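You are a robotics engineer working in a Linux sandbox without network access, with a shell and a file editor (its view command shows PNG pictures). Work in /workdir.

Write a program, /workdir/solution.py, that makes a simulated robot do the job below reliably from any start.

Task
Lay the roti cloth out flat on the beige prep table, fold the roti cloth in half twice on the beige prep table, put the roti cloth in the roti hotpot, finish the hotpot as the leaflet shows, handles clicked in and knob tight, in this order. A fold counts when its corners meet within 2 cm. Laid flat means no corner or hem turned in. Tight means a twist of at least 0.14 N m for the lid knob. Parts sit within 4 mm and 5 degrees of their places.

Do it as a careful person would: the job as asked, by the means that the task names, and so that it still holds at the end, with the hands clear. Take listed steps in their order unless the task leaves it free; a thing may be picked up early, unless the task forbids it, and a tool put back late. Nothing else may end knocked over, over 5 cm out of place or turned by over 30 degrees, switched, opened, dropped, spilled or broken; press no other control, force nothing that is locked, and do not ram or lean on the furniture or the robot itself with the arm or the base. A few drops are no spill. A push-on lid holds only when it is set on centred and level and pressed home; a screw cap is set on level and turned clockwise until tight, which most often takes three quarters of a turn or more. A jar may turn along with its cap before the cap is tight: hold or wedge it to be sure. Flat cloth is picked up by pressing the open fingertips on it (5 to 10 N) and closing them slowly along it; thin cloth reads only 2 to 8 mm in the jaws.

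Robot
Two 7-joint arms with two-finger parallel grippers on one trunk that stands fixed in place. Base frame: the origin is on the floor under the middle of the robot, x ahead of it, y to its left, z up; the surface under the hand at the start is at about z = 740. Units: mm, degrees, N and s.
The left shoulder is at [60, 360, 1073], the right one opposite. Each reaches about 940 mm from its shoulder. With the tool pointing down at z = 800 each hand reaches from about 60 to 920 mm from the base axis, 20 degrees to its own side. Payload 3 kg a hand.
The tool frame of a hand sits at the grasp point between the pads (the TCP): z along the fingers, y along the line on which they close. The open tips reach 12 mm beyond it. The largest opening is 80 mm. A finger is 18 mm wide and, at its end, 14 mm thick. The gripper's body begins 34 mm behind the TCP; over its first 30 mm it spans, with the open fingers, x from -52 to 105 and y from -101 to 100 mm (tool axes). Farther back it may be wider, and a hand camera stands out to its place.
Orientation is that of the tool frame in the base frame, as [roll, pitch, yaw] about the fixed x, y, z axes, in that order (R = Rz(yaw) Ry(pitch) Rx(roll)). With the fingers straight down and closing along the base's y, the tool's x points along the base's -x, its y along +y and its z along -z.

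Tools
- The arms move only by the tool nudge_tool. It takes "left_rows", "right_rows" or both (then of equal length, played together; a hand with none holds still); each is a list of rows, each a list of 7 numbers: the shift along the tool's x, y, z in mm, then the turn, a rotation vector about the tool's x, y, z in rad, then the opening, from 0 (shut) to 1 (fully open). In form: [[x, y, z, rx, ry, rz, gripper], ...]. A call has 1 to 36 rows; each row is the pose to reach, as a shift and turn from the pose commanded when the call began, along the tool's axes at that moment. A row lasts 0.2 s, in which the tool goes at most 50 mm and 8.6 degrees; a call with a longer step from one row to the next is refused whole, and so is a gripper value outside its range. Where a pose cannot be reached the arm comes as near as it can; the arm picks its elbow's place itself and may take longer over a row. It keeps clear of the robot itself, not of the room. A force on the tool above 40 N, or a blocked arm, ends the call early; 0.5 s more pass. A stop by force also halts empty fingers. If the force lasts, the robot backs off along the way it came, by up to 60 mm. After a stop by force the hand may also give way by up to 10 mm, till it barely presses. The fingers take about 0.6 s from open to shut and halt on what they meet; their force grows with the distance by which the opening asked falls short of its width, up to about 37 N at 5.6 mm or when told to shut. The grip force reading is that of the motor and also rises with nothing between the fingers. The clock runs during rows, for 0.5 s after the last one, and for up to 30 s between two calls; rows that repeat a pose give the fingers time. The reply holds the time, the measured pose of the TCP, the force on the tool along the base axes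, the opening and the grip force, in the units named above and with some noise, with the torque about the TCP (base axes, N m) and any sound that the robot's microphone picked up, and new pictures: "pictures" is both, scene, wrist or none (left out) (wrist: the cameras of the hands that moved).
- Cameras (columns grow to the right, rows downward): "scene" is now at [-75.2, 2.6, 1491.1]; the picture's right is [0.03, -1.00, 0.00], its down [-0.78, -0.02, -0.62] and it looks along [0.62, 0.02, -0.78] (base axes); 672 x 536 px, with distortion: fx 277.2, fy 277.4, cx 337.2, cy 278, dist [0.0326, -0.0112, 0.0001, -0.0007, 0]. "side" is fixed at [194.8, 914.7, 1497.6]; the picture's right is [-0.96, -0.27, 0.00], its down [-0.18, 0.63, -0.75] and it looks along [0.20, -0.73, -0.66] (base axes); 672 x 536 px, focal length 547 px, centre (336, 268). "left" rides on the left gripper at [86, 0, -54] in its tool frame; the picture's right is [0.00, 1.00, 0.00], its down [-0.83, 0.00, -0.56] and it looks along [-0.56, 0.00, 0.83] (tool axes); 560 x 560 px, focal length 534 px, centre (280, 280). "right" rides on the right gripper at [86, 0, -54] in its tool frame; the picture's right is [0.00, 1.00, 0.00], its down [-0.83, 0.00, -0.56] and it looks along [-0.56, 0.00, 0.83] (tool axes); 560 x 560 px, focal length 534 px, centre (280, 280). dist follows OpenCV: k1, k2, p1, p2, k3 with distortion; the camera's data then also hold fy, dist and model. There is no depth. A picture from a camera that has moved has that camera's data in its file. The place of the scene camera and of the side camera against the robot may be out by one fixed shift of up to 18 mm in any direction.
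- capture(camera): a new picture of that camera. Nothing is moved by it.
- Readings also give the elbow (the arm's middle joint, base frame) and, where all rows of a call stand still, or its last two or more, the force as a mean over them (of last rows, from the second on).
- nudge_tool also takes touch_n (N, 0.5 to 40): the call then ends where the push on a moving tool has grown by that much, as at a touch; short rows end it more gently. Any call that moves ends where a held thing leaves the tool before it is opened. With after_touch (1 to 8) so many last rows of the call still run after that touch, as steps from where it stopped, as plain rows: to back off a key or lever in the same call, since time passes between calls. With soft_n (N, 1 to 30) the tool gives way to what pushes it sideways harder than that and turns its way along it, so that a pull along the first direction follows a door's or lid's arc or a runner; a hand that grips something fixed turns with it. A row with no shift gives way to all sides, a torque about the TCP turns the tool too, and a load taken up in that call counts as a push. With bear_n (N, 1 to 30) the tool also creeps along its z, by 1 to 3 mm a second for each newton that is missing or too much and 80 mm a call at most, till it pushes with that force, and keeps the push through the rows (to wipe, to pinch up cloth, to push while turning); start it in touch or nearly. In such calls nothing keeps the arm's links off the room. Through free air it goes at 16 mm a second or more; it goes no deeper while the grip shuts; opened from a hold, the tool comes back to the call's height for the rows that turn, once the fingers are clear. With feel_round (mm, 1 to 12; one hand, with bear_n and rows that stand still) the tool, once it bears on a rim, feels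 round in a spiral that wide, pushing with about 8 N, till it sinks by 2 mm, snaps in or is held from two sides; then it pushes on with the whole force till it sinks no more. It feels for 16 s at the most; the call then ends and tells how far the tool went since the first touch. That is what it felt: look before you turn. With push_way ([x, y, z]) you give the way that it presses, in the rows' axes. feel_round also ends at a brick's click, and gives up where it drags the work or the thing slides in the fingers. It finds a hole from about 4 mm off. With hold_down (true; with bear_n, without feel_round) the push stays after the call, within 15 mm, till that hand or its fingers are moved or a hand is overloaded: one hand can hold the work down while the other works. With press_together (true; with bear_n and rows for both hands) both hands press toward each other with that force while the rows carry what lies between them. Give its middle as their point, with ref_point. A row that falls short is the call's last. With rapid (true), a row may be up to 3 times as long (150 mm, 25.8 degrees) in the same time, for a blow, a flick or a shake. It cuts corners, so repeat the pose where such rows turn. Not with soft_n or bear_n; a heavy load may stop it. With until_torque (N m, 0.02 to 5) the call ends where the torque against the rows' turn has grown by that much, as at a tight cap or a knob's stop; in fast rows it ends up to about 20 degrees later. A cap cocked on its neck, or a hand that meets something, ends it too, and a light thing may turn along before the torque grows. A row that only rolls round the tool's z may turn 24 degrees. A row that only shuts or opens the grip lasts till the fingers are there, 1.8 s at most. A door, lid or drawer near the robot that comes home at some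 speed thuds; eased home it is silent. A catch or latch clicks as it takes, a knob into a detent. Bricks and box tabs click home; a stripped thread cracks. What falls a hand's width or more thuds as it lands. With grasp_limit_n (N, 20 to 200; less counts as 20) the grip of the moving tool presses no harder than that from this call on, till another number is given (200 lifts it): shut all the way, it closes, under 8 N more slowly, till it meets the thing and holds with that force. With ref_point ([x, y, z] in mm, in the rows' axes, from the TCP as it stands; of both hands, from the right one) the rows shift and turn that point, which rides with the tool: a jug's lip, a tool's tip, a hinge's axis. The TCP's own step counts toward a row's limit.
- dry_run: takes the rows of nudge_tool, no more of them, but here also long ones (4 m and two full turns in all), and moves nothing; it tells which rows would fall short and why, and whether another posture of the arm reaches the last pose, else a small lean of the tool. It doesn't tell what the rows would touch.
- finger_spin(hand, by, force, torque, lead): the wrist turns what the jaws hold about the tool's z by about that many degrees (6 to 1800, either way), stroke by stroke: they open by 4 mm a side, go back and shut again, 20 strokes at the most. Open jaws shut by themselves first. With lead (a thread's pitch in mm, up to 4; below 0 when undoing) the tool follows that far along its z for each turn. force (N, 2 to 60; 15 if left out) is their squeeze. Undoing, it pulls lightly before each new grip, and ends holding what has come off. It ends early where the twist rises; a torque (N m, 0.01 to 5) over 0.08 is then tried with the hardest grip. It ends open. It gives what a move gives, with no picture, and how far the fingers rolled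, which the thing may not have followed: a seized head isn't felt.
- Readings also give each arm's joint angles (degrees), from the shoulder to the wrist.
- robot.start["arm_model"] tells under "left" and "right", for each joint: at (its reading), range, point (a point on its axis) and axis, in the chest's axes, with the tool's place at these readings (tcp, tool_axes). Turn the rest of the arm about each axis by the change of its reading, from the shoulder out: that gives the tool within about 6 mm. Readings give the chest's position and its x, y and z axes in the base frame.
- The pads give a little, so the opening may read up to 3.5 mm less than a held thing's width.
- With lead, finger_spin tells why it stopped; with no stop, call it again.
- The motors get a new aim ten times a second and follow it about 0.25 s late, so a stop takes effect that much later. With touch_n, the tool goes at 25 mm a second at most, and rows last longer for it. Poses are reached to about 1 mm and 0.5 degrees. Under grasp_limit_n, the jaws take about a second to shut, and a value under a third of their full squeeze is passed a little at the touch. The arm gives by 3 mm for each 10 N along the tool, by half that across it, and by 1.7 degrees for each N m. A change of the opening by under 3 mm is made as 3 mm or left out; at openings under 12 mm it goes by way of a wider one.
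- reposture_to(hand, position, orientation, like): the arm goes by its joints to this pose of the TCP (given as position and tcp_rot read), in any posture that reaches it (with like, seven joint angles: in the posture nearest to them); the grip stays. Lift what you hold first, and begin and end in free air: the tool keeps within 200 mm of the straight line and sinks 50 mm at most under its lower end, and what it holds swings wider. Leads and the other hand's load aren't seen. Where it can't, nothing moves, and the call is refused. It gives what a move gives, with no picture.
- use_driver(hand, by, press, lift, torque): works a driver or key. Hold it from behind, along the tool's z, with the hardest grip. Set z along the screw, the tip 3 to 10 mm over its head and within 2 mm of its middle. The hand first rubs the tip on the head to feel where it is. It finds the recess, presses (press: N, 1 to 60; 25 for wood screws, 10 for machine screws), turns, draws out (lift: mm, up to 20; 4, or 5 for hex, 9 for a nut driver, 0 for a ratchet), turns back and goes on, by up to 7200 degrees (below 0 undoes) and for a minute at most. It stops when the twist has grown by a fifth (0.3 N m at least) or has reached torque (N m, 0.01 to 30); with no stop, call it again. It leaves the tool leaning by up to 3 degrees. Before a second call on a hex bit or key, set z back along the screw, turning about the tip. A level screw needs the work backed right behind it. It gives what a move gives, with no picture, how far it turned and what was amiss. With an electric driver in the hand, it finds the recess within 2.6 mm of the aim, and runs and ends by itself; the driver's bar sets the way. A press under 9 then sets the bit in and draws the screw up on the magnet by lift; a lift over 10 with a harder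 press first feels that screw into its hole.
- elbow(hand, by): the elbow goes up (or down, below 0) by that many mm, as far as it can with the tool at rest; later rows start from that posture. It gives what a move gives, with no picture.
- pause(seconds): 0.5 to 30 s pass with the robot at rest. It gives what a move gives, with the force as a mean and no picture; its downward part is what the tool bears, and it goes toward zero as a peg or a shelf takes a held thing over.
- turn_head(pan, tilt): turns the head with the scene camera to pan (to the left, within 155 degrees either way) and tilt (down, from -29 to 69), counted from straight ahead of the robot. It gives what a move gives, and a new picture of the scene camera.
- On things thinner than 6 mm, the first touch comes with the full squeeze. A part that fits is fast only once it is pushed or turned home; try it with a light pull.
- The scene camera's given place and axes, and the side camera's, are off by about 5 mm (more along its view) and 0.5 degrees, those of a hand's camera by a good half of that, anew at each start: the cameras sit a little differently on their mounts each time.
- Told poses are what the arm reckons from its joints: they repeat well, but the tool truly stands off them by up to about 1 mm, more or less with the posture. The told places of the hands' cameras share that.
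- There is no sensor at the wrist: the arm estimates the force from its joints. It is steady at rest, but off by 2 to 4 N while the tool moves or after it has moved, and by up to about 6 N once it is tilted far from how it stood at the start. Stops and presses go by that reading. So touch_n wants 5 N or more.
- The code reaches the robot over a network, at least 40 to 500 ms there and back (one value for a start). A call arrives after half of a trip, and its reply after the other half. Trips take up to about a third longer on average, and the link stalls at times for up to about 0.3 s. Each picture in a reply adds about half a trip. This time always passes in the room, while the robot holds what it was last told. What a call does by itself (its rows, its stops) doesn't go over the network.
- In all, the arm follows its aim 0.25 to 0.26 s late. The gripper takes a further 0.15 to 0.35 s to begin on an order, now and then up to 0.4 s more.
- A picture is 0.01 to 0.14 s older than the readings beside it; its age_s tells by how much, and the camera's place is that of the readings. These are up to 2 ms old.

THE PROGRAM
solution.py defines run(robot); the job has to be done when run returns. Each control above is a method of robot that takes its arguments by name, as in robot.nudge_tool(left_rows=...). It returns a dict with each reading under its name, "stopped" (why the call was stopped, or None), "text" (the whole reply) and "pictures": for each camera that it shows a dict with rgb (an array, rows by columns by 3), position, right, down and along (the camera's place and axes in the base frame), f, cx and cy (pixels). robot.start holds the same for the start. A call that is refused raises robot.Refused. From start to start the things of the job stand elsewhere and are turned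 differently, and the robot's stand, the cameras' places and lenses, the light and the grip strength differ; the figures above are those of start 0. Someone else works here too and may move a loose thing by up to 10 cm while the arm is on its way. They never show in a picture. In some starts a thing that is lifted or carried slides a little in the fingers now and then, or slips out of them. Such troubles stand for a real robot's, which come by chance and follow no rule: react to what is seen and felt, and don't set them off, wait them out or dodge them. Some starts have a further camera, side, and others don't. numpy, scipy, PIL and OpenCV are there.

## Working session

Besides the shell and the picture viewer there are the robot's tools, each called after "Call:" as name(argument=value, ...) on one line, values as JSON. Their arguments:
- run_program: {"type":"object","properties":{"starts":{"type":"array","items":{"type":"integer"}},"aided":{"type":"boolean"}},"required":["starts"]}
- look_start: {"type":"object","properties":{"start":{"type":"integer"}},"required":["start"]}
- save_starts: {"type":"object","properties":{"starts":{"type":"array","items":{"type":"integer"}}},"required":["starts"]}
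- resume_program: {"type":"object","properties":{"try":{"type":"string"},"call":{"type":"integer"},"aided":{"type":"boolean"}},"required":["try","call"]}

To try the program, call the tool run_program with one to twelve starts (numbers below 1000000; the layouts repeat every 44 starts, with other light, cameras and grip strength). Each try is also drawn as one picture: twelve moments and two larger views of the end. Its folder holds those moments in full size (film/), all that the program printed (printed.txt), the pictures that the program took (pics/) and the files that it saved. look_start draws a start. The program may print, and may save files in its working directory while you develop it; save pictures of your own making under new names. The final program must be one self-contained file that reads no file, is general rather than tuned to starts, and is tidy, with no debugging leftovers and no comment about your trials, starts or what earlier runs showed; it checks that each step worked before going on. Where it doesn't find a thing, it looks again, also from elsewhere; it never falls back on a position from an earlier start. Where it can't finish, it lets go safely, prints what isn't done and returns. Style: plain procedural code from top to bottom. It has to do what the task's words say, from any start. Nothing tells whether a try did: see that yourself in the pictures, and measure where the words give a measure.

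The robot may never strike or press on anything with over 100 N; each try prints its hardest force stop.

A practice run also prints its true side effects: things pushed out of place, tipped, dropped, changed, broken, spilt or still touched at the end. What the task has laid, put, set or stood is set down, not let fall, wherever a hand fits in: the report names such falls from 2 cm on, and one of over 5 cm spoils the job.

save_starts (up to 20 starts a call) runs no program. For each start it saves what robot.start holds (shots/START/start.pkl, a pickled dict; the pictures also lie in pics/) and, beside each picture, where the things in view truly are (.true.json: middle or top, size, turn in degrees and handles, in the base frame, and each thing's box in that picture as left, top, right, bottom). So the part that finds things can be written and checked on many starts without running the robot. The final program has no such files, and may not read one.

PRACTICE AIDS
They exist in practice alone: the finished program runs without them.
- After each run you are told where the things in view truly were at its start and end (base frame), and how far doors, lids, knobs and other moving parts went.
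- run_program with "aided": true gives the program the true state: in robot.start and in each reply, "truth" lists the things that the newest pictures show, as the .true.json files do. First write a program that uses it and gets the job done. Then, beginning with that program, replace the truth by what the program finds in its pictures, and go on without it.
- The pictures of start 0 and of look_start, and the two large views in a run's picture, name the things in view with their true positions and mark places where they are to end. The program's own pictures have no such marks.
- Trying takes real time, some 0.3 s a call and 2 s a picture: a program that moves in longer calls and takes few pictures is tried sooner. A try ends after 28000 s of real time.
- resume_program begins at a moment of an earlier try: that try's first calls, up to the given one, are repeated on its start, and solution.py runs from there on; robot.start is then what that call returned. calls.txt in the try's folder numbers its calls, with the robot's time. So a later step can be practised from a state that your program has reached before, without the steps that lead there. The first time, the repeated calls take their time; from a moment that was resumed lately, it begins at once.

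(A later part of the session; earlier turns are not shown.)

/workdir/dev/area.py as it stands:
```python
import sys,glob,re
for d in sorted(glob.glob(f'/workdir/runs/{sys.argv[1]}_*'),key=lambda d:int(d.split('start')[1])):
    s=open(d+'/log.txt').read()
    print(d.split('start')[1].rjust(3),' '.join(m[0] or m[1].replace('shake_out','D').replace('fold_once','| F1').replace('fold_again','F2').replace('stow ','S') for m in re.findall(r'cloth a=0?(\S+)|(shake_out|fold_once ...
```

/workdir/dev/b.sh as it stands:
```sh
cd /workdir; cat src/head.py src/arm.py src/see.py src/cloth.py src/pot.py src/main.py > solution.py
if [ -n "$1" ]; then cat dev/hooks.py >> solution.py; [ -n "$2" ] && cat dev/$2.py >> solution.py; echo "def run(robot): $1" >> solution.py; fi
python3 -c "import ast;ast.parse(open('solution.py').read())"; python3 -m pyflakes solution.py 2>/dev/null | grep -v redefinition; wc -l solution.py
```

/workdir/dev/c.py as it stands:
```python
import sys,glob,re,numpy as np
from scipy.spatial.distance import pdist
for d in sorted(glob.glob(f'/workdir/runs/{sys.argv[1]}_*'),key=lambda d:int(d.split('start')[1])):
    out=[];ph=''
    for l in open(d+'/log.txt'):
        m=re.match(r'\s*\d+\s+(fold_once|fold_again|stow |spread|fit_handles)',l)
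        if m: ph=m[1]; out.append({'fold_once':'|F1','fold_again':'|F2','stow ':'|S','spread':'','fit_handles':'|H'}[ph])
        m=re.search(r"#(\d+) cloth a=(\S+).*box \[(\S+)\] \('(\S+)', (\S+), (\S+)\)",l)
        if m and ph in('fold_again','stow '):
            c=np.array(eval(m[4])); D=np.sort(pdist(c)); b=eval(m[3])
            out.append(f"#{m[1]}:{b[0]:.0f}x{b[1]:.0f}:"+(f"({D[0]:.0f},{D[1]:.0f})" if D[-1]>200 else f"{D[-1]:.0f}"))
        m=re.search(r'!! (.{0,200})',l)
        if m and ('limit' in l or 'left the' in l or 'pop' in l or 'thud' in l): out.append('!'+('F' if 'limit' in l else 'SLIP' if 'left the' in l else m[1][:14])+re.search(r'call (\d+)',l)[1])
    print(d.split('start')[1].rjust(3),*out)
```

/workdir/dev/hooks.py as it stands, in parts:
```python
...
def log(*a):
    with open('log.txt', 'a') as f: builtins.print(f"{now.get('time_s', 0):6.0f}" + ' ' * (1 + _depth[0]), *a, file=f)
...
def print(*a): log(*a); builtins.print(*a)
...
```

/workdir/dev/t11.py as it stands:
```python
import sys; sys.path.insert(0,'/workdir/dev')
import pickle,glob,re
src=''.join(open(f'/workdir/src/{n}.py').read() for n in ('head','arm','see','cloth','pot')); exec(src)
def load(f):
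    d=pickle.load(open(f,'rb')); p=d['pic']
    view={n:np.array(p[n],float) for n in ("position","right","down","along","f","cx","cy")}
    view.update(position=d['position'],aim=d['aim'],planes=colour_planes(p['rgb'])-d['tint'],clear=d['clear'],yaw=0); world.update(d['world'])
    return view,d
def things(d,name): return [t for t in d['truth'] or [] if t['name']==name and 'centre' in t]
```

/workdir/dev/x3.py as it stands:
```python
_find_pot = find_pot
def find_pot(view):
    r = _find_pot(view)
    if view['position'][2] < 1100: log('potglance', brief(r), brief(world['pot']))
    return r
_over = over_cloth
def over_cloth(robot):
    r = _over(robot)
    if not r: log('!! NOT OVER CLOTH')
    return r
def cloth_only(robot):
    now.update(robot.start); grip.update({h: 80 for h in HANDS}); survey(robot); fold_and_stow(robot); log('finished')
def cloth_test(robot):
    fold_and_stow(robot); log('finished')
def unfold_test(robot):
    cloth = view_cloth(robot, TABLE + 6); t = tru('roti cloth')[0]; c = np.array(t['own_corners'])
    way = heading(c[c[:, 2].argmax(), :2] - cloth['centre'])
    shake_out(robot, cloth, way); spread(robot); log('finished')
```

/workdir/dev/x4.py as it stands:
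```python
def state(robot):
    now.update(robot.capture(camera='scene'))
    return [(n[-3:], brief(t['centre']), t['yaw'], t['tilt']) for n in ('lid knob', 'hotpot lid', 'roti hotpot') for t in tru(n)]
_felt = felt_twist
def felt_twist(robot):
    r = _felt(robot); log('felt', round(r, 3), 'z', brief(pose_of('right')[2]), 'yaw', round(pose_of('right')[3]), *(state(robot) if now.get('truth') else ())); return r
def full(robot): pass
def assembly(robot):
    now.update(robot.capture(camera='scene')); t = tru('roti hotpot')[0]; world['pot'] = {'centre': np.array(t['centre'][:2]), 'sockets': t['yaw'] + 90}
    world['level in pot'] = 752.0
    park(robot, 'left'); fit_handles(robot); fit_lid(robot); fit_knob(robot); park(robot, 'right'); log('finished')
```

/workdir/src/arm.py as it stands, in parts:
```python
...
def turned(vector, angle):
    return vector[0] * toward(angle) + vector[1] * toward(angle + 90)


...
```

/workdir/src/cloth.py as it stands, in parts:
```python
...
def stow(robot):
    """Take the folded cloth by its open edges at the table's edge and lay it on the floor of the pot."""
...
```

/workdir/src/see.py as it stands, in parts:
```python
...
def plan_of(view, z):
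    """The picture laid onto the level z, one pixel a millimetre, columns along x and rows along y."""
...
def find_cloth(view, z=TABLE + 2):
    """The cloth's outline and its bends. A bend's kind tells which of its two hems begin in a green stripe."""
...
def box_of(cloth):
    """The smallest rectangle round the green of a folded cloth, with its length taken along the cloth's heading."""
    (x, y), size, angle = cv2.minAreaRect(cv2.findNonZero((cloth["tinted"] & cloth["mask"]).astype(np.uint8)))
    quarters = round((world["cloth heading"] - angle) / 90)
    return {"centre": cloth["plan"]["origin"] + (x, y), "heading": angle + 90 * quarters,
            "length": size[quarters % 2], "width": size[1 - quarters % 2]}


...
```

```bash
cd /workdir; for r in 075 076 077; do python3 dev/area.py $r; grep -A1 "pinch\|!!" runs/${r}_*/log.txt | cut -c1-130; done
```

```text
 17 .25 D .34 .48 .49 .48 .48 .48 D .27 .27 .27 .27 .28 D .29 !! OFF .28 .27 .29 .28 D .28 .27 .27 .33 .35 D .32 .44 .51 .91 .97 finished t= 1142
   312   pinch {left:[406.4,255.1,755,-4.1,0,0]} (call 124)
   324    -> True gaps 1.9 50.0
--
   508    pinch {left:[529.4,188.7,755,-210,0,0]} (call 188)
   525     -> True gaps 3.3 50.0
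--
   668    pinch {left:[535.7,247.4,755,-180,0,0]} (call 241)
   686     -> True gaps 3.0 50.0
--
   719   !! stopped in row 27 (left hand): the force on the tool passed its limit at 40 N (the readings are from after the stop); 
   727   slide [516,329,-39] [410,255,90] gap 52 False OFF [418,393.8,804.9,68.1,0.7,-0.4]
--
   823    pinch {left:[538.2,242.6,755,-170,0,0]} (call 292)
   836     -> True gaps 2.2 50.0
--
   995    pinch {left:[439.6,194.4,755,-90,0,0]} (call 347)
  1010     -> True gaps 1.9 50.0
 17 .50 D .35 .38 .38 .39 .39 D .26 .38 .42 .96 finished t= 532
   240   pinch {left:[500.4,126.7,755,-64.9,0,0]} (call 97)
   256    -> True gaps 2.2 50.0
--
   411    pinch {left:[567.9,210.1,755,-200,0,0]} (call 151)
   428     -> True gaps 3.0 50.0
 24 .23 D .26 .34 .38 .39 .48 D .40 .96 finished t= 523
   300   pinch {left:[588.9,-93.1,771,0,0,0]} (call 108)
   317    -> True gaps 1.7 49.6
--
   452    pinch {left:[635.2,402.7,755,-170,0,0]} (call 157)
   464     -> True gaps 7.8 49.6
```

```bash
cd /workdir && cat dev/x3.py >> dev/x9.py && cat dev/x4.py >> dev/x9.py && sh dev/b.sh "dev(robot)" x9
```

```text
1320 solution.py
```

Call:
run_program(starts=[2,8,17,19,22,24,1,9,10,12], aided=true)

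```text
start 2: the program ran to its end; ended at 607 s after 258 calls; force stops 0; side effects: none; picture: runs/078_start2/film.png
truly, at the start (base frame, mm): roti cloth middle [456.0, 64.0, 763.0], its own corners [[363.0, 93.0, 741.0], [482.0, 95.0, 741.0], [580.0, 89.0, 741.0], [436.0, -8.0, 798.0]], 29% lying open; beige prep table top [645.0, -180.0, 740.0], turned -90.0 degrees; roti hotpot top [498.0, -133.0, 752.0], turned -164.0 degrees; roti hotpot middle [498.0, -133.0, 775.0], turned -164.0 degrees; hotpot lid middle [427.0, -714.0, 758.0], turned 55.0 degrees; lid knob middle [385.0, -400.0, 758.0], turned -90.0 degrees; hotpot handle middle [433.0, -400.0, 778.0], turned -90.0 degrees; hotpot handle middle [497.0, -400.0, 778.0], turned -90.0 degrees; handle tray middle [445.0, -400.0, 750.0], turned -90.0 degrees; hotpot leaflet middle [811.0, -6.0, 873.0], turned -87.0 degrees
truly, at the end (base frame, mm): roti cloth middle [494.0, -126.0, 756.0], its own corners [[436.0, -68.0, 753.0], [426.0, -62.0, 756.0], [428.0, -56.0, 753.0], [434.0, -69.0, 753.0]], 26% lying open; beige prep table top [645.0, -180.0, 740.0], turned -90.0 degrees; roti hotpot top [498.0, -133.0, 752.0], turned -164.0 degrees; roti hotpot middle [498.0, -133.0, 775.0], turned -164.0 degrees; hotpot lid middle [499.0, -133.0, 821.0], turned 117.0 degrees; lid knob middle [499.0, -133.0, 845.0], turned -26.0 degrees; hotpot handle middle [538.0, -277.0, 813.0], turned -165.0 degrees; hotpot handle middle [457.0, 10.0, 813.0], turned -164.0 degrees; handle tray middle [445.0, -400.0, 750.0], turned -90.0 degrees
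The cloth lies folded in the hotpot, and the hotpot is finished.

start 8: the program ran to its end; ended at 483 s after 204 calls; force stops 0; side effects: none; picture: runs/078_start8/film.png
truly, at the start (base frame, mm): roti cloth middle [398.0, 225.0, 752.0], its own corners [[312.0, 236.0, 741.0], [356.0, 271.0, 770.0], [520.0, 300.0, 741.0], [416.0, 121.0, 741.0]], 35% lying open; beige prep table top [645.0, -80.0, 740.0], turned -90.0 degrees; roti hotpot top [469.0, 8.0, 752.0], turned 131.0 degrees; roti hotpot middle [469.0, 8.0, 775.0], turned 131.0 degrees; hotpot lid middle [517.0, -590.0, 758.0], turned 147.0 degrees; lid knob middle [382.0, -284.0, 758.0], turned -97.0 degrees; hotpot handle middle [430.0, -290.0, 778.0], turned -97.0 degrees; hotpot handle middle [493.0, -297.0, 778.0], turned -97.0 degrees; handle tray middle [442.0, -291.0, 750.0], turned -97.0 degrees; hotpot leaflet middle [806.0, 83.0, 873.0], turned -94.0 degrees
truly, at the end (base frame, mm): roti cloth middle [469.0, 8.0, 755.0], its own corners [[406.0, 68.0, 756.0], [406.0, 76.0, 755.0], [406.0, 76.0, 754.0], [408.0, 74.0, 753.0]], 27% lying open; beige prep table top [645.0, -80.0, 740.0], turned -90.0 degrees; roti hotpot top [471.0, 10.0, 752.0], turned 132.0 degrees; roti hotpot middle [471.0, 10.0, 775.0], turned 132.0 degrees; hotpot lid middle [517.0, -171.0, 810.0], turned -157.0 degrees; lid knob middle [383.0, -290.0, 758.0], turned -100.0 degrees; hotpot handle middle [583.0, 109.0, 813.0], turned -48.0 degrees; hotpot handle middle [360.0, -89.0, 813.0], turned -49.0 degrees; handle tray middle [442.0, -301.0, 750.0], turned -100.0 degrees
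Stopped: the lid can't be gripped. Not done: put the lid on, screw the knob tight.

start 17: the program ran to its end; ended at 1042 s after 410 calls; force stops 0; side effects: none; picture: runs/078_start17/film.png
truly, at the start (base frame, mm): roti cloth middle [489.0, 65.0, 755.0], its own corners [[406.0, 84.0, 741.0], [474.0, 126.0, 741.0], [649.0, 30.0, 741.0], [473.0, 20.0, 773.0]], 34% lying open; beige prep table top [645.0, -230.0, 740.0], turned -90.0 degrees; roti hotpot top [491.0, -150.0, 752.0], turned -173.0 degrees; roti hotpot middle [491.0, -150.0, 775.0], turned -173.0 degrees; hotpot lid middle [454.0, -727.0, 758.0], turned 8.0 degrees; lid knob middle [366.0, -419.0, 758.0], turned -88.0 degrees; hotpot handle middle [414.0, -417.0, 778.0], turned -88.0 degrees; hotpot handle middle [478.0, -415.0, 778.0], turned -88.0 degrees; handle tray middle [426.0, -417.0, 750.0], turned -88.0 degrees; hotpot leaflet middle [787.0, -11.0, 873.0], turned -86.0 degrees
truly, at the end (base frame, mm): roti cloth middle [490.0, -149.0, 755.0], its own corners [[435.0, -85.0, 753.0], [429.0, -77.0, 753.0], [427.0, -78.0, 754.0], [426.0, -87.0, 754.0]], 27% lying open; beige prep table top [645.0, -230.0, 740.0], turned -90.0 degrees; roti hotpot top [491.0, -147.0, 752.0], turned -173.0 degrees; roti hotpot middle [491.0, -147.0, 775.0], turned -173.0 degrees; hotpot lid middle [493.0, -145.0, 821.0], turned 81.0 degrees; lid knob middle [493.0, -145.0, 845.0], turned -14.0 degrees; hotpot handle middle [474.0, 1.0, 813.0], turned -173.0 degrees; hotpot handle middle [509.0, -295.0, 813.0], turned -173.0 degrees; handle tray middle [426.0, -417.0, 750.0], turned -88.0 degrees
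The cloth lies folded in the hotpot, and the hotpot is finished.

start 19: the program ran to its end; ended at 585 s after 267 calls; force stops 1, the hardest at 40 N; side effects: none; picture: runs/078_start19/film.png
truly, at the start (base frame, mm): roti cloth middle [466.0, 204.0, 753.0], its own corners [[376.0, 195.0, 741.0], [443.0, 239.0, 741.0], [579.0, 278.0, 741.0], [559.0, 165.0, 757.0]], 28% lying open; beige prep table top [645.0, -130.0, 740.0], turned -90.0 degrees; roti hotpot top [434.0, -55.0, 752.0], turned -95.0 degrees; roti hotpot middle [434.0, -55.0, 775.0], turned -95.0 degrees; hotpot lid middle [457.0, -641.0, 758.0], turned -152.0 degrees; lid knob middle [369.0, -292.0, 758.0], turned -116.0 degrees; hotpot handle middle [412.0, -313.0, 778.0], turned -116.0 degrees; hotpot handle middle [469.0, -341.0, 778.0], turned -116.0 degrees; handle tray middle [422.0, -319.0, 750.0], turned -116.0 degrees; hotpot leaflet middle [809.0, 74.0, 873.0], turned -99.0 degrees
truly, at the end (base frame, mm): roti cloth middle [432.0, -59.0, 755.0], its own corners [[370.0, 12.0, 754.0], [373.0, 9.0, 753.0], [377.0, 10.0, 753.0], [372.0, 5.0, 755.0]], 27% lying open; beige prep table top [645.0, -130.0, 740.0], turned -90.0 degrees; roti hotpot top [437.0, -57.0, 752.0], turned -97.0 degrees; roti hotpot middle [437.0, -57.0, 775.0], turned -97.0 degrees; hotpot lid middle [439.0, -56.0, 821.0], turned -72.0 degrees; lid knob middle [439.0, -56.0, 845.0], turned -12.0 degrees; hotpot handle middle [289.0, -38.0, 813.0], turned -97.0 degrees; hotpot handle middle [585.0, -75.0, 813.0], turned -97.0 degrees; handle tray middle [422.0, -318.0, 750.0], turned -116.0 degrees
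The cloth lies folded in the hotpot, and the hotpot is finished.

start 22: the program ran to its end; ended at 1289 s after 453 calls; force stops 0; side effects: none; picture: runs/078_start22/film.png
truly, at the start (base frame, mm): roti cloth middle [590.0, 42.0, 757.0], its own corners [[505.0, 70.0, 741.0], [585.0, 113.0, 741.0], [705.0, 95.0, 748.0], [571.0, -25.0, 745.0]], 31% lying open; beige prep table top [795.0, -230.0, 740.0], turned -90.0 degrees; roti hotpot top [631.0, -157.0, 752.0], turned -98.0 degrees; roti hotpot middle [631.0, -157.0, 775.0], turned -98.0 degrees; hotpot lid middle [558.0, -669.0, 758.0], turned 6.0 degrees; lid knob middle [508.0, -415.0, 758.0], turned -91.0 degrees; hotpot handle middle [556.0, -416.0, 778.0], turned -91.0 degrees; hotpot handle middle [620.0, -417.0, 778.0], turned -91.0 degrees; handle tray middle [568.0, -416.0, 750.0], turned -91.0 degrees
truly, at the end (base frame, mm): roti cloth middle [632.0, -159.0, 754.0], its own corners [[572.0, -95.0, 753.0], [568.0, -97.0, 755.0], [569.0, -93.0, 754.0], [567.0, -93.0, 753.0]], 28% lying open; beige prep table top [795.0, -230.0, 740.0], turned -90.0 degrees; roti hotpot top [633.0, -157.0, 752.0], turned -98.0 degrees; roti hotpot middle [633.0, -157.0, 775.0], turned -98.0 degrees; hotpot lid middle [635.0, -155.0, 821.0], turned 51.0 degrees; lid knob middle [635.0, -155.0, 845.0], turned -30.0 degrees; hotpot handle middle [486.0, -137.0, 813.0], turned -98.0 degrees; hotpot handle middle [781.0, -178.0, 813.0], turned -98.0 degrees; handle tray middle [568.0, -416.0, 750.0], turned -91.0 degrees
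The cloth lies folded in the hotpot, and the hotpot is finished.

start 24: the program ran to its end; ended at 638 s after 258 calls; force stops 0; side effects: none; picture: runs/078_start24/film.png
truly, at the start (base frame, mm): roti cloth middle [560.0, 74.0, 756.0], its own corners [[475.0, 75.0, 741.0], [537.0, 154.0, 741.0], [706.0, 88.0, 741.0], [566.0, 40.0, 769.0]], 26% lying open; beige prep table top [745.0, -180.0, 740.0], turned -90.0 degrees; roti hotpot top [588.0, -93.0, 752.0], turned -32.0 degrees; roti hotpot middle [588.0, -93.0, 775.0], turned -32.0 degrees; hotpot lid middle [603.0, -690.0, 758.0], turned -161.0 degrees; lid knob middle [478.0, -396.0, 758.0], turned -94.0 degrees; hotpot handle middle [526.0, -399.0, 778.0], turned -94.0 degrees; hotpot handle middle [590.0, -404.0, 778.0], turned -94.0 degrees; handle tray middle [538.0, -400.0, 750.0], turned -94.0 degrees; hotpot leaflet middle [914.0, -20.0, 873.0], turned -90.0 degrees
truly, at the end (base frame, mm): roti cloth middle [591.0, -82.0, 755.0], its own corners [[528.0, -14.0, 753.0], [541.0, -13.0, 753.0], [524.0, -24.0, 755.0], [524.0, -18.0, 753.0]], 27% lying open; beige prep table top [745.0, -180.0, 740.0], turned -90.0 degrees; roti hotpot top [591.0, -90.0, 752.0], turned -33.0 degrees; roti hotpot middle [591.0, -90.0, 775.0], turned -33.0 degrees; hotpot lid middle [594.0, -89.0, 821.0], turned -108.0 degrees; lid knob middle [594.0, -89.0, 845.0], turned -28.0 degrees; hotpot handle middle [510.0, -216.0, 813.0], turned -33.0 degrees; hotpot handle middle [672.0, 35.0, 813.0], turned -33.0 degrees; handle tray middle [538.0, -400.0, 750.0], turned -94.0 degrees
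The cloth lies folded in the hotpot, and the hotpot is finished.

start 1: the program ran to its end; ended at 906 s after 369 calls; force stops 0; side effects: none; picture: runs/078_start1/film.png
truly, at the start (base frame, mm): roti cloth middle [619.0, 146.0, 754.0], its own corners [[537.0, 171.0, 741.0], [633.0, 205.0, 741.0], [769.0, 177.0, 741.0], [629.0, 73.0, 742.0]], 34% lying open; beige prep table top [745.0, -180.0, 740.0], turned -90.0 degrees; roti hotpot top [572.0, -145.0, 752.0], turned -91.0 degrees; roti hotpot middle [572.0, -145.0, 775.0], turned -91.0 degrees; hotpot lid middle [613.0, -685.0, 758.0], turned 37.0 degrees; lid knob middle [446.0, -397.0, 758.0], turned -90.0 degrees; hotpot handle middle [494.0, -397.0, 778.0], turned -90.0 degrees; hotpot handle middle [558.0, -397.0, 778.0], turned -90.0 degrees; handle tray middle [506.0, -397.0, 750.0], turned -90.0 degrees; hotpot leaflet middle [888.0, 20.0, 873.0], turned -85.0 degrees
truly, at the end (base frame, mm): roti cloth middle [576.0, -140.0, 755.0], its own corners [[523.0, -71.0, 753.0], [519.0, -70.0, 753.0], [514.0, -70.0, 754.0], [518.0, -81.0, 768.0]], 27% lying open; roti hotpot top [578.0, -147.0, 752.0], turned -94.0 degrees; roti hotpot middle [578.0, -147.0, 775.0], turned -94.0 degrees; hotpot lid middle [580.0, -147.0, 821.0], turned 67.0 degrees; lid knob middle [580.0, -147.0, 845.0], turned -27.0 degrees; hotpot handle middle [727.0, -158.0, 813.0], turned -94.0 degrees; hotpot handle middle [429.0, -135.0, 813.0], turned -95.0 degrees; handle tray middle [506.0, -397.0, 750.0], turned -90.0 degrees
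The cloth lies folded in the hotpot, and the hotpot is finished.

start 9: the program ran to its end; ended at 527 s after 230 calls; force stops 0; side effects: none; picture: runs/078_start9/film.png
truly, at the start (base frame, mm): roti cloth middle [486.0, 201.0, 756.0], its own corners [[405.0, 234.0, 741.0], [506.0, 265.0, 741.0], [633.0, 205.0, 741.0], [472.0, 124.0, 740.0]], 31% lying open; beige prep table top [645.0, -80.0, 740.0], turned -90.0 degrees; roti hotpot top [432.0, -3.0, 752.0], turned -126.0 degrees; roti hotpot middle [432.0, -3.0, 775.0], turned -126.0 degrees; hotpot lid middle [489.0, -641.0, 758.0], turned -47.0 degrees; lid knob middle [396.0, -289.0, 758.0], turned -86.0 degrees; hotpot handle middle [444.0, -286.0, 778.0], turned -86.0 degrees; hotpot handle middle [508.0, -281.0, 778.0], turned -86.0 degrees; hotpot leaflet middle [754.0, 54.0, 873.0], turned -90.0 degrees; handle tray middle [456.0, -285.0, 750.0], turned -86.0 degrees
truly, at the end (base frame, mm): roti cloth middle [429.0, -4.0, 755.0], its own corners [[374.0, 63.0, 753.0], [363.0, 59.0, 755.0], [366.0, 67.0, 753.0], [369.0, 59.0, 753.0]], 27% lying open; beige prep table top [645.0, -80.0, 740.0], turned -90.0 degrees; roti hotpot top [436.0, -3.0, 752.0], turned -127.0 degrees; roti hotpot middle [436.0, -3.0, 775.0], turned -127.0 degrees; hotpot lid middle [437.0, -2.0, 821.0], turned 32.0 degrees; lid knob middle [437.0, -2.0, 845.0], turned -6.0 degrees; hotpot handle middle [317.0, 87.0, 813.0], turned -127.0 degrees; hotpot handle middle [554.0, -93.0, 813.0], turned -128.0 degrees; handle tray middle [456.0, -285.0, 750.0], turned -86.0 degrees
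The cloth lies folded in the hotpot, and the hotpot is finished.

start 10: the program ran to its end; ended at 559 s after 239 calls; force stops 0; side effects: none; picture: runs/078_start10/film.png
truly, at the start (base frame, mm): roti cloth middle [548.0, 149.0, 754.0], its own corners [[430.0, 142.0, 741.0], [539.0, 191.0, 741.0], [687.0, 211.0, 741.0], [540.0, 94.0, 741.0]], 36% lying open; beige prep table top [695.0, -130.0, 740.0], turned -90.0 degrees; roti hotpot top [540.0, -53.0, 752.0], turned -99.0 degrees; roti hotpot middle [540.0, -53.0, 775.0], turned -99.0 degrees; hotpot lid middle [486.0, -624.0, 758.0], turned 178.0 degrees; lid knob middle [412.0, -356.0, 758.0], turned -87.0 degrees; hotpot handle middle [460.0, -353.0, 778.0], turned -87.0 degrees; hotpot handle middle [523.0, -350.0, 778.0], turned -87.0 degrees; handle tray middle [472.0, -352.0, 750.0], turned -87.0 degrees
truly, at the end (base frame, mm): roti cloth middle [541.0, -54.0, 756.0], its own corners [[483.0, 23.0, 753.0], [488.0, 13.0, 753.0], [492.0, 19.0, 753.0], [478.0, 8.0, 754.0]], 27% lying open; beige prep table top [695.0, -130.0, 740.0], turned -90.0 degrees; roti hotpot top [543.0, -54.0, 752.0], turned -102.0 degrees; roti hotpot middle [543.0, -54.0, 775.0], turned -102.0 degrees; hotpot lid middle [543.0, -52.0, 821.0], turned -123.0 degrees; lid knob middle [543.0, -52.0, 845.0], turned -19.0 degrees; hotpot handle middle [688.0, -85.0, 813.0], turned -103.0 degrees; hotpot handle middle [397.0, -22.0, 813.0], turned -102.0 degrees; handle tray middle [472.0, -352.0, 750.0], turned -87.0 degrees
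The cloth lies folded in the hotpot, and the hotpot is finished.

start 12: the program ran to its end; ended at 573 s after 247 calls; force stops 0; side effects: none; picture: runs/078_start12/film.png
truly, at the start (base frame, mm): roti cloth middle [462.0, 198.0, 756.0], its own corners [[377.0, 229.0, 741.0], [458.0, 263.0, 741.0], [615.0, 233.0, 741.0], [445.0, 137.0, 741.0]], 36% lying open; beige prep table top [695.0, -130.0, 740.0], turned -90.0 degrees; roti hotpot top [531.0, -64.0, 752.0], turned 64.0 degrees; roti hotpot middle [531.0, -64.0, 775.0], turned 64.0 degrees; hotpot lid middle [551.0, -644.0, 758.0], turned 173.0 degrees; lid knob middle [429.0, -354.0, 758.0], turned -80.0 degrees; hotpot handle middle [476.0, -346.0, 778.0], turned -80.0 degrees; hotpot handle middle [539.0, -334.0, 778.0], turned -80.0 degrees; handle tray middle [488.0, -343.0, 750.0], turned -80.0 degrees; hotpot leaflet middle [859.0, 13.0, 873.0], turned -94.0 degrees
truly, at the end (base frame, mm): roti cloth middle [531.0, -66.0, 754.0], its own corners [[466.0, -6.0, 755.0], [467.0, 4.0, 754.0], [473.0, -4.0, 754.0], [472.0, -1.0, 753.0]], 27% lying open; beige prep table top [695.0, -130.0, 740.0], turned -90.0 degrees; roti hotpot top [535.0, -66.0, 752.0], turned 63.0 degrees; roti hotpot middle [535.0, -66.0, 775.0], turned 63.0 degrees; hotpot lid middle [537.0, -66.0, 821.0], turned -127.0 degrees; lid knob middle [537.0, -66.0, 845.0], turned -4.0 degrees; hotpot handle middle [402.0, 1.0, 813.0], turned -117.0 degrees; hotpot handle middle [668.0, -134.0, 813.0], turned -118.0 degrees; handle tray middle [488.0, -343.0, 750.0], turned -80.0 degrees
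The cloth lies folded in the hotpot, and the hotpot is finished.
```

```bash
cd /workdir; python3 dev/area.py 078; python3 dev/c.py 078
```

```text
  1 | F1 .32 .30 .42 .60 .95 .49 .50 F2 .50 .50 .48 .26 S .26 .26 .23 .22 | F1 .25 D .34 .38 .75 1.00 .50 F2 .51 .47 .26 S .26 .26 .23 .21 !! !! MOVE SHORT !! finished t= 906
  2 | F1 .28 .33 .52 .61 .61 .98 .49 F2 .50 .47 .26 S .26 .26 .23 .21 !! !! !! finished t= 607
  8 | F1 .32 .48 .81 .99 .99 .50 F2 .50 .48 .25 S .25 .26 .25 .21 !! MOVE SHORT !! !! Stopped: the lid can't be gripped. Not done: put the lid on, screw the knob tight. t= 483
  9 | F1 .29 .45 .95 .49 F2 .49 .47 .25 S .25 .25 .24 .22 !! !! MOVE SHORT !! finished t= 527
 10 | F1 .33 .44 .72 .97 .50 F2 .50 .49 .26 S .27 .27 .25 .22 !! !! MOVE SHORT !! !! finished t= 559
 12 | F1 .34 .56 .96 .96 .50 F2 .50 .48 .26 S .26 .26 .25 .21 !! !! !! !! finished t= 573
 17 | F1 .31 .37 .74 .97 .96 .92 .98 .50 .50 .51 F2 .51 .51 .48 .26 S .26 .26 .23 .18 | F1 .20 D .47 .47 .71 .97 .50 F2 .50 .47 .26 S .26 .26 .23 .21 !! !! !! !! finished t= 1042
 19 | F1 .26 .33 .44 .99 .49 F2 .49 !! OFF .50 .49 .25 S .26 .25 .25 .22 !! !! !! !! !! !! finished t= 585
 22 | F1 .29 .43 .86 .97 .98 .50 F2 .50 .49 .25 S .25 .25 .24 .22 | F1 .23 D .37 .51 .49 .52 .51 .53 D .42 .46 .56 .55 .60 .77 .91 .97 .50 F2 .50 .48 .25 S .25 .25 .23 .21 !! !! MOVE SHORT !! !! finished t= 1288
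 24 | F1 .24 .40 .94 .97 .49 F2 .49 .47 .25 .25 .25 S .25 .26 .23 .19 !! MOVE SHORT !! !! finished t= 638
  1 |F1  |F2 #23:278x138:(9,16) #25:280x137:(10,17) #27:275x136:(9,17) #28:148x141:35 |S #30:149x141:35 #32:148x140:35 #34:136x141:34 #36:146x147:40 |F1  |F2 #47:280x138:(7,8) #49:263x139:(6,8) #50:140x141:16 |S #52:140x142:16 #54:142x142:17 #56:137x142:15 #58:135x136:19 |H
  2 |F1  |F2 #24:279x137:(4,5) #26:268x138:(4,6) #27:139x141:20 |S #29:140x140:20 #31:140x141:21 #33:137x141:19 #35:136x139:14 |H
  8 |F1   |F2 #20:279x138:(4,4) #22:271x137:(4,5) #23:140x136:8 |S #25:140x136:8 #27:141x137:7 #29:139x136:12 #31:134x134:7 |H !SLIP170
  9 |F1  |F2 #16:279x137:(4,6) #18:269x138:(3,6) #19:137x139:17 |S #21:137x139:17 #23:138x140:17 #25:138x139:17 #27:136x141:12 |H
 10 |F1  |F2 #18:280x137:(12,13) #20:280x137:(12,12) #21:137x142:18 |S #23:139x142:18 #25:142x143:17 #27:138x142:16 #29:138x140:18 |H
 12 |F1   |F2 #18:276x138:(6,8) #20:270x138:(7,7) #21:138x141:15 |S #23:138x141:15 #25:139x141:14 #27:139x142:14 #29:138x135:10 |H !SLIP161
 17 |F1   |F2 #30:282x140:(14,19) #32:284x139:(14,19) #34:274x139:(15,18) #35:144x141:29 |S #37:145x142:29 #39:148x139:29 #41:145x139:28 #43:141x138:28 |F1  |F2 #53:278x138:(6,11) #55:272x138:(8,11) #56:140x140:13 |S #58:142x138:13 #60:140x140:12 #62:136x138:13 #64:136x137:11 |H !SLIP324
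 19 |F1  |F2 #17:276x136:(7,9) !F66 #20:274x137:(6,8) #22:274x137:(6,7) #23:138x139:9 |S #25:139x139:9 #27:138x140:8 #29:137x140:10 #31:136x139:7 |H
 22 |F1   |F2 #18:279x137:(10,12) #20:277x137:(11,11) #21:141x140:22 |S #23:141x140:22 #25:143x138:20 #27:142x138:20 #29:136x138:26 |F1  |F2 #61:277x140:(8,9) #63:271x140:(8,10) #64:139x139:7 |S #66:139x139:7 #68:139x139:7 #70:136x138:10 #72:137x135:6 |H !SLIP367
 24 |F1  |F2 #17:273x137:(4,15) #19:273x138:(6,13) #20:137x138:15 #23:137x140:14 #26:139x140:16 |S #28:140x141:16 #30:138x140:16 #32:136x141:17 #34:134x138:21 |H
```

```bash
cd /workdir && cat > dev/t19.py <<'E'
# signed layer offsets for every fold: strip | after fold 2 | in the pot
import sys,glob,re,numpy as np
from scipy.spatial.distance import pdist
for run in sorted(sum((glob.glob(f'/workdir/runs/{r}_start*') for r in sys.argv[1:]),[])):
  for s in open(run+'/log.txt').read().split('fold_once')[1:]:
    if 'fold_again' not in s: continue
    C=lambda t:[np.array(eval(m)) for m in re.findall(r"\('(\[\[.*?\]\])'",t)]
    parts=re.split(r' stow(?:_cloth)? ',s); a=parts[0].split('fold_again')[1]
    pre=C(a); post=C(parts[1].split('fit_handles')[0]) if len(parts)>1 else []
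    strips=[c for c in pre if pdist(c).max()>200]; packs=[c for c in pre if pdist(c).max()<200]
    if not packs: continue
    strip=strips[0]; left=strip[:,1]>strip[:,1].mean()
    order=sorted(range(4),key=lambda i:(left[i], strip[i,2]*(-1 if left[i] else 1), ))
    f=lambda c,sg:'y'+' '.join('%3d'%(sg*(c[i,1]-c[order[0],1])) for i in order[1:])+' x'+' '.join('%3d'%(sg*(c[i,0]-c[order[0],0])) for i in order[1:])+' (%2d)'%pdist(c).max()
    st=strips[-1][order]; end=re.findall(r'-> \[\[(\S+),(\S+)\],(\S+)\]',a)[-1]
    print(run[14:].ljust(11),'strip dx',(st[1:,0]-st[0,0]).tolist(),'dy',st[1,1]-st[0,1],st[2,1]-st[3,1],'end err %.0f'%(float(end[1])-st[:2,1].mean()),'z',(st[2:,2]-740).tolist(),'|',f(packs[0],-1),'|',post and f(post[-1],1))
E
python3 dev/t19.py 070 072 078
```

```text
070_start11 strip dx [3, 4, -3] dy 8 4 end err -2 z [-2, -2] | y -5   3  -2 x -1  -1   3 ( 8) | y -3  -3 -11 x -2  -5  -1 (11)
070_start2  strip dx [-6, -2, -11] dy 1 -1 end err -2 z [-1, -1] | y  0   1  -3 x  6   3   6 ( 6) | y-15 -81 -88 x  6  29  48 (110)
070_start22 strip dx [7, -2, 2] dy 0 -4 end err -2 z [-15, -11] | y  0  -2   3 x -6  -1  -3 ( 9) | y  1 -75   0 x -5  -5  -4 (76)
070_start29 strip dx [4, 4, 7] dy 4 -1 end err -0 z [-9, -8] | y -2  -1   2 x -1  -1   0 ( 4) | y  0  -4   0 x  1  -3  -1 ( 5)
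070_start3  strip dx [-5, -6, -1] dy -3 -11 end err -1 z [-14, -10] | y  3 -12   8 x  4   5   5 (20) | y  5 -23  -3 x  4  -1   4 (29)
070_start4  strip dx [-7, 1, -8] dy -1 1 end err -0 z [1, -4] | y  1   0  -3 x  6   0   4 ( 6) | y  1  -2  -9 x  6   0   2 (11)
070_start5  strip dx [2, -1, 4] dy 8 -5 end err -2 z [-7, -8] | y -6  -7   1 x  2  -2  -2 ( 8) | y -4 -12  -1 x  2  -5  -3 (13)
070_start7  strip dx [-6, 0, -3] dy 5 0 end err 1 z [-6, -7] | y -4  -1  -7 x  6   8   7 (10) | y -2  -2  -8 x  5   5   4 ( 9)
072_start13 strip dx [5, 5, 0] dy -4 3 end err -2 z [-11, -13] | y  4   5  -1 x -5  -4  -2 ( 7) | y  2   2  -6 x -5  -5  -5 ( 8)
072_start16 strip dx [3, 0, 5] dy -1 0 end err -1 z [-10, -9] | y  0  -3   3 x -2   0  -1 ( 6) | y  1 -11  -1 x -2  -3  -3 (12)
072_start17 strip dx [6, -3, 1] dy -3 2 end err -3 z [-11, -3] | y  2   1   2 x -6  -2  -5 ( 6) | []
072_start2  strip dx [-5, -1, -4] dy 1 -4 end err -0 z [7, 3] | y -2   0  -3 x  6   4   4 ( 6) | y -2  -1  -3 x  5   3   3 ( 6)
072_start22 strip dx [-2, 2, -5] dy -5 5 end err 1 z [-4, -4] | y  5   5  -3 x  3   2   5 ( 8) | y -8  52  48 x  9 -19 -36 (72)
072_start24 strip dx [-5, 0, -9] dy -8 4 end err -1 z [-4, -4] | y  5  14   5 x  4   4   8 (14) | y  3   3 -11 x  5  -1   1 (14)
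072_start3  strip dx [-5, 0, -7] dy 5 9 end err -3 z [-10, -19] | y -4  11   8 x  5   2   6 (15) | y -3   4  -6 x  4   1   3 (16)
072_start6  strip dx [3, 7, 1] dy 0 1 end err 2 z [-9, -9] | y  1   3  -3 x -3  -2   0 ( 6) | y  1   1  -7 x -3  -3  -1 ( 8)
078_start1  strip dx [0, 4, 4] dy -267 -276 end err -150 z [1, -6] | y-35 -20 -16 x  1  -2  -6 (35) | y-38 -26 -17 x  1   6 -11 (39)
078_start1  strip dx [6, 9, 1] dy 0 2 end err -3 z [-14, -15] | y -1   6   0 x -6 -10  -3 (15) | y  0   1 -10 x -4 -10  -6 (19)
078_start10 strip dx [-5, 2, -7] dy -11 8 end err -5 z [-4, -3] | y  7  17   5 x  1  -6  -5 (18) | y  7  10  -6 x  4  -5  -9 (18)
078_start12 strip dx [-5, -4, 1] dy -5 -5 end err -4 z [-7, -9] | y  2   5  14 x  1  -4  -5 (14) | y  4  -2   8 x -1  -7  -6 (10)
078_start17 strip dx [13, 10, 13] dy -8 -15 end err -279 z [1, 1] | y-20 -13 -27 x-16  -8 -11 (29) | y-22  -6 -19 x-17  -8 -14 (27)
078_start17 strip dx [8, 9, 2] dy -7 -4 end err -2 z [-2, -4] | y  7  10   6 x -7  -9  -7 (13) | y  8   7  -2 x -6  -8 -10 (10)
078_start19 strip dx [-5, 4, -3] dy -3 2 end err -1 z [-3, -3] | y  3   9   4 x  4  -2   1 ( 9) | y  1   3  -4 x  4  -3  -1 ( 7)
078_start2  strip dx [4, 5, 8] dy 4 -2 end err -7 z [-10, -9] | y -4  12  15 x -1  -5  -6 (19) | y -1   6  12 x -1  -9  -7 (14)
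078_start22 strip dx [4, 3, -5] dy 10 7 end err -2 z [-7, -4] | y -8  13   0 x -2   3   7 (21) | y-12  -3 -24 x -4  -8 -10 (26)
078_start22 strip dx [7, 7, 0] dy -3 -6 end err -1 z [1, -2] | y  3   6   6 x -6  -4  -1 ( 7) | y  3   3  -2 x -5  -3  -4 ( 5)
078_start24 strip dx [-13, -3, 0] dy 0 -2 end err -1 z [-9, -4] | y  0  -3   0 x 13   2  -1 (14) | y  2 -10  -4 x 13  -4  -4 (20)
078_start8  strip dx [-3, -4, -1] dy 3 -4 end err 1 z [-10, -8] | y -2   2   6 x  3   4   2 ( 8) | y -1  -7   0 x  2   0   0 ( 7)
078_start9  strip dx [4, 7, 4] dy 4 1 end err -5 z [-10, -11] | y -4  13   8 x -3  -3  -2 (17) | y -4   4  -4 x -5  -8 -11 (11)
```

```bash
cd /workdir && cat > dev/t20.py <<'E'
# fold 1: flat shape, pinch errors and the strip's offsets
import sys,glob,re,numpy as np
from scipy.spatial.distance import pdist
for run in sorted(sum((glob.glob(f'/workdir/runs/{r}_start*') for r in sys.argv[1:]),[])):
  L=open(run+'/log.txt').read().split('\n')
  for i,l in enumerate(L):
    m=re.search(r'pinch \{right:(\[.*?\]) left:(\[.*?\])',l)
    if not m: continue
    C=lambda t:[np.array(eval(m),float) for m in re.findall(r"\('(\[\[.*?\]\])'",t)]
    pre,post=C('\n'.join(L[:i])),C('\n'.join(L[i:]))
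    if not pre or not post: continue
    c,st=pre[-1],post[0]; R,Lf=np.array(eval(m[1])),np.array(eval(m[2]))
    al=(Lf-R)[:2]/np.linalg.norm((Lf-R)[:2]); ac=np.array([al[1],-al[0]]); u=(c[:,:2]-c[:,:2].mean(0))@np.array([ac,al]).T
    idx=lambda a,b:int(np.argmax(u[:,0]*a+u[:,1]*b)); rn,rf,ln,lf=idx(-1,-1),idx(1,-1),idx(-1,1),idx(1,1)
    d=lambda a,b:np.linalg.norm(c[a,:2]-c[b,:2])
    er=(R[:2]-(c[rn,:2]+c[rf,:2])/2)@ac; el=(Lf[:2]-(c[ln,:2]+c[lf,:2])/2)@ac
    g=re.search(r'-> (\S+) gaps (\S+) (\S+)','\n'.join(L[i:i+4])); t0=int(l.split()[0]); t1=[int(x.split()[0]) for x in L[i:] if 'let_cloth_go' in x][0]
    print(run[14:].ljust(11),'sides R%.0f L%.0f N%.0f F%.0f diag%+.0f'%(d(rn,rf),d(ln,lf),d(rn,ln),d(rf,lf),d(rn,lf)-d(rf,ln)),'pinch err %+.0f %+.0f'%(er,el),'hd %3.0f'%R[3],g and (g[3],g[2]),t1-t0,'s | far-near R',(st[rf]-st[rn]).astype(int).tolist(),'L',(st[lf]-st[ln]).astype(int).tolist())
E
python3 dev/t20.py 070 072 078
```

```text
070_start11 sides R276 L268 N276 F268 diag+10 pinch err -1 -1 hd  90 ('1.9', '1.9') 19 s | far-near R [5, 7, 1] L [8, 4, 1]
070_start2  sides R266 L269 N273 F274 diag-2 pinch err -1 -2 hd  88 ('2.3', '1.9') 26 s | far-near R [5, -1, 0] L [10, -1, 0]
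070_start22 sides R275 L269 N271 F274 diag-2 pinch err -0 +1 hd  94 ('2.0', '2.0') 21 s | far-near R [8, -1, 1] L [5, 0, 0]
070_start29 sides R273 L270 N274 F273 diag+3 pinch err +1 -0 hd  87 ('1.9', '2.2') 18 s | far-near R [4, 3, 2] L [3, 2, 0]
070_start3  sides R270 L269 N267 F273 diag+12 pinch err -0 -0 hd  92 ('2.1', '2.1') 28 s | far-near R [6, 1, 0] L [5, 6, 0]
070_start4  sides R267 L264 N270 F269 diag-0 pinch err +2 +3 hd  53 ('2.1', '2.1') 19 s | far-near R [8, 0, 0] L [10, 1, 4]
070_start5  sides R270 L273 N269 F268 diag+11 pinch err +1 +0 hd 101 ('2.1', '2.1') 26 s | far-near R [1, 7, 1] L [5, 6, 0]
070_start7  sides R271 L270 N270 F276 diag-3 pinch err -1 -1 hd  91 ('2.0', '2.0') 19 s | far-near R [5, -6, 0] L [4, 0, 1]
072_start13 sides R273 L272 N269 F274 diag-3 pinch err -0 +1 hd  92 ('2.2', '2.2') 21 s | far-near R [5, -4, 1] L [5, 0, 3]
072_start16 sides R271 L272 N274 F273 diag+3 pinch err -2 -3 hd  90 ('1.9', '1.9') 19 s | far-near R [2, 0, 1] L [6, -1, 0]
072_start17 sides R276 L269 N269 F271 diag-6 pinch err +1 +1 hd  67 ('1.9', '1.9') 22 s | far-near R [6, -3, 4] L [4, -6, 0]
072_start2  sides R270 L265 N270 F273 diag-9 pinch err -0 -1 hd  76 ('3.0', '2.3') 43 s | far-near R [6, -2, 0] L [4, -4, 3]
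072_start22 sides R273 L269 N271 F272 diag+9 pinch err -1 +0 hd  59 ('2.0', '2.0') 22 s | far-near R [2, 4, 0] L [7, 5, 1]
072_start24 sides R274 L266 N273 F271 diag+10 pinch err +1 +0 hd  91 ('2.0', '2.0') 24 s | far-near R [6, 8, 0] L [9, 4, 0]
072_start3  sides R272 L268 N272 F274 diag-4 pinch err -1 -1 hd  88 ('2.1', '2.1') 33 s | far-near R [6, -6, 0] L [6, -2, 1]
072_start6  sides R273 L274 N272 F276 diag+4 pinch err +0 -0 hd  91 ('2.0', '2.0') 23 s | far-near R [3, -1, 1] L [7, 0, 1]
078_start1  sides R266 L264 N265 F269 diag+10 pinch err -1 -1 hd  85 ('5.5', '2.1') 31 s | far-near R [1, 17, 1] L [-6, 15, 0]
078_start1  sides R272 L272 N274 F277 diag-1 pinch err +0 -1 hd  66 ('1.9', '1.9') 21 s | far-near R [7, 0, 1] L [8, 1, 0]
078_start10 sides R269 L269 N268 F271 diag+18 pinch err -2 +1 hd  88 ('2.1', '2.1') 20 s | far-near R [5, 11, 0] L [9, 9, 0]
078_start12 sides R264 L269 N266 F270 diag+11 pinch err -0 +1 hd  92 ('1.9', '1.9') 24 s | far-near R [5, 4, 0] L [6, 6, 0]
078_start17 sides R276 L271 N269 F274 diag+3 pinch err +2 +1 hd  73 ('1.9', '1.9') 28 s | far-near R [5, 15, 0] L [-13, 13, -2]
078_start17 sides R269 L265 N271 F278 diag-20 pinch err -0 +0 hd  51 ('1.9', '1.9') 23 s | far-near R [7, -8, 4] L [5, -3, 1]
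078_start19 sides R276 L271 N272 F273 diag+1 pinch err -1 -2 hd  88 ('2.1', '2.1') 21 s | far-near R [7, 2, 0] L [9, 2, 0]
078_start2  sides R264 L273 N274 F270 diag+2 pinch err -2 -2 hd  90 ('1.9', '2.3') 23 s | far-near R [3, 3, 0] L [5, 1, 0]
078_start22 sides R274 L268 N270 F271 diag+19 pinch err +0 +1 hd  92 ('2.0', '2.0') 23 s | far-near R [3, 10, 1] L [9, 8, 0]
078_start22 sides R268 L271 N273 F273 diag-15 pinch err -1 +1 hd  48 ('2.0', '2.0') 24 s | far-near R [7, -3, 0] L [7, -6, 1]
078_start24 sides R271 L270 N267 F272 diag-0 pinch err +1 +1 hd  51 ('2.0', '2.0') 22 s | far-near R [15, -1, 0] L [4, 0, 0]
078_start8  sides R276 L272 N268 F277 diag-1 pinch err -1 -1 hd  92 ('2.0', '2.0') 22 s | far-near R [3, -3, 0] L [4, 2, 0]
078_start9  sides R263 L264 N266 F269 diag-4 pinch err -0 +1 hd  81 ('1.8', '2.2') 22 s | far-near R [5, 4, 0] L [4, 1, 1]
```

```bash
cd /workdir && cat > dev/t21.py <<'E'
# shear (diagonal 0-2 minus 1-3) through the flat views, with the slide between them
import sys,glob,re,numpy as np
for run in sorted(sum((glob.glob(f'/workdir/runs/{r}_start*') for r in sys.argv[1:]),[])):
  out=[];kind='I';sl=None
  for l in open(run+'/log.txt'):
    if 'square_up' in l: kind='Q'
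    m=re.search(r'slide (\[.*?\]) (\[.*?\])',l)
    if m: sl=(kind,np.array(eval(m[1])),np.array(eval(m[2]))); kind='I'
    m=re.search(r"cloth a=(\S+).*\('(\[\[.*?\]\])', (\S+),",l)
    if m and float(m[3])>0.9:
        c=np.array(eval(m[2]),float)[:,:2]; a,b=c[2]-c[0],c[3]-c[1]; sh=np.linalg.norm(a)-np.linalg.norm(b)
        ang=(np.degrees(np.arctan2(a[1],a[0]))-90+90)%180-90
        tag='' if sl is None else (f'I{ang:+.0f}' if sl[0]=='I' else f'Q{sl[2][2]-sl[1][2]:+.0f}')
        out.append(f'{tag}:{sh:+.0f}'); sl=None
    elif m and out and out[-1]!='|': out.append('|')
  print(run[14:].ljust(11),*out)
E
python3 dev/t21.py 063 070 072 078
```

```text
063_start0  I-58:+4 I-15:+12
063_start1  I-55:+19
063_start13 I-87:-11 I-23:+6
063_start16 I+8:+17 I-78:+3
063_start2 
063_start4 
063_start6  I+76:+7
063_start9  I+8:+15 I-84:+2
070_start11 I-41:+11 Q-3:+10 |
070_start2  I-46:-2 |
070_start22 I+79:-32 I-7:+31 I+74:+16 I+83:+12 Q-39:+11 I-27:+10 I+85:+1 Q-40:+2 |
070_start29 I-48:+3 |
070_start3  I+79:-12 Q-33:-12 |
070_start4  I-81:-0 |
070_start5  I+61:-7 I-34:+11 |
070_start7  I+82:+3 Q-38:+3 |
072_start13 I+83:+2 Q-38:+3 |
072_start16 I+66:-1 Q-21:-3 |
072_start17 I-80:-18 I-9:+2 I-9:+3 I+21:+6 I+22:+6 |
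072_start19
072_start2  I-59:-9 |
072_start22 I+12:+27 I-75:+9 |
072_start24 I-43:+10 |
072_start3  I-90:-21 I-10:-6 I+89:-10 I+13:+5 I-88:-3 Q+43:+1 I+90:-10 I+12:+6 Q+31:+4 |
072_start6  I+66:-4 :-4 Q-21:-4 |
072_start8  I-90:-15 Q-44:-15 Q-44:-16 Q-44:-10 I-3:-3 I-72:-6 Q+26:-5 I-89:-1 I-44:-1 I+87:-6
078_start1  I-49:+10 | I-69:-1 |
078_start10 I-46:+18 |
078_start12 I+65:-15 Q-19:-11 |
078_start17 I-89:-11 Q-46:-4 I-7:+21 I-62:+3 | I-84:-20 |
078_start19 I-47:+1 |
078_start2  I-44:+2 |
078_start22 I-29:+19 Q-14:+19 | I+0:+42 I-87:-15 |
078_start24 I+85:-11 I+6:+0 |
078_start8  I+87:-1 Q-42:+1 |
078_start9  I-54:-4 |
```

```bash
cd /workdir && grep -A7 "fold_again" runs/078_start2/log.txt | cut -c1-200; grep -A7 "fold_again" runs/078_start9/log.txt | cut -c1-200; cat > dev/t22.py <<'E'
exec(open('/workdir/dev/t11.py').read())
ims=[]
for spec in sys.argv[1:]:
    run,n=spec.split(':'); v,d=load(glob.glob(f'/workdir/runs/{run}/{int(n):03d}_*.pkl')[0]); cl=find_cloth(v,745); b=box_of(cl); p=cl['plan']
    v2=dict(v); v2['planes']=d['pic']['rgb'].astype(np.float32); q=plan_of(v2,745); im=np.dstack([q['green'],q['blue'],q['light']]).clip(0,255).astype(np.uint8)
    im=cv2.resize(im,None,fx=2,fy=2,interpolation=cv2.INTER_CUBIC); P=lambda x:tuple(((np.array(x[:2])-p['origin']+.5)*2-.5).round().astype(int).tolist())
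    cs=[b['centre']+turned(np.array([s*b['length']/2,t*b['width']/2]),b['heading']) for s,t in((1,1),(1,-1),(-1,-1),(-1,1))]
    for i in range(4): cv2.line(im,P(cs[i]),P(cs[i-1]),(255,0,0),1)
    for c in things(d,'roti cloth')[0]['own_corners']: cv2.circle(im,P(c),3,(0,0,255),-1)
    a=P(b['centre']); im=np.pad(im,((400,400),(400,400),(0,0)))[a[1]+80:a[1]+720,a[0]+220:a[0]+580]; ims.append(im)
cv2.imwrite('/workdir/dev/v.png',np.hstack(ims)[...,::-1])
E
python3 dev/t22.py 078_start2:24 078_start2:26 078_start9:18 072_start2:23
```

```text
   208  fold_again (call 83)
   208   push_over_edge 275 (call 83)
   210    #24 cloth a=0.50 [450,244] P98 W100 P100 D100 box [279.1,136.8,90.5] ('[[513,110,741],[515,384,741],[520,385,741],[516,113,741]]', 0.51, 755.0) (call 85)
   223    slide [450,317,-90] [451,578,-90] gap 80 True 
   226    #26 cloth a=0.47 [450,497] P88 P95 D55 D100 box [268,138,90] ('[[512,369,741],[517,642,730],[520,644,731],[516,373,741]]', 0.51, 753.0) (call 93)
   226    -> [[450.8,364.4],0] gaps 79.8 49.8
   226   scoop 471.5 (call 93)
   235    -> 2.3 gaps 2.3 49.8
   112  fold_again (call 50)
   112   push_over_edge 275 (call 50)
   114    #16 cloth a=0.49 [452,368] P91 W100 P100 D95 box [279.2,137,90.5] ('[[514,231,741],[515,505,741],[519,506,742],[519,235,741]]', 0.51, 755.0) (call 52)
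   126    slide [452,438,-90] [454,680,-90] gap 80 True 
   128    #18 cloth a=0.47 [454,601] P95 P62 D100 box [269,138,90] ('[[515,471,741],[519,742,729],[522,743,730],[519,475,741]]', 0.51, 754.0) (call 60)
   128    -> [[454.2,467.6],0] gaps 79.9 49.7
   128   scoop 475 (call 60)
   138    -> 2.2 gaps 2.2 49.7
```

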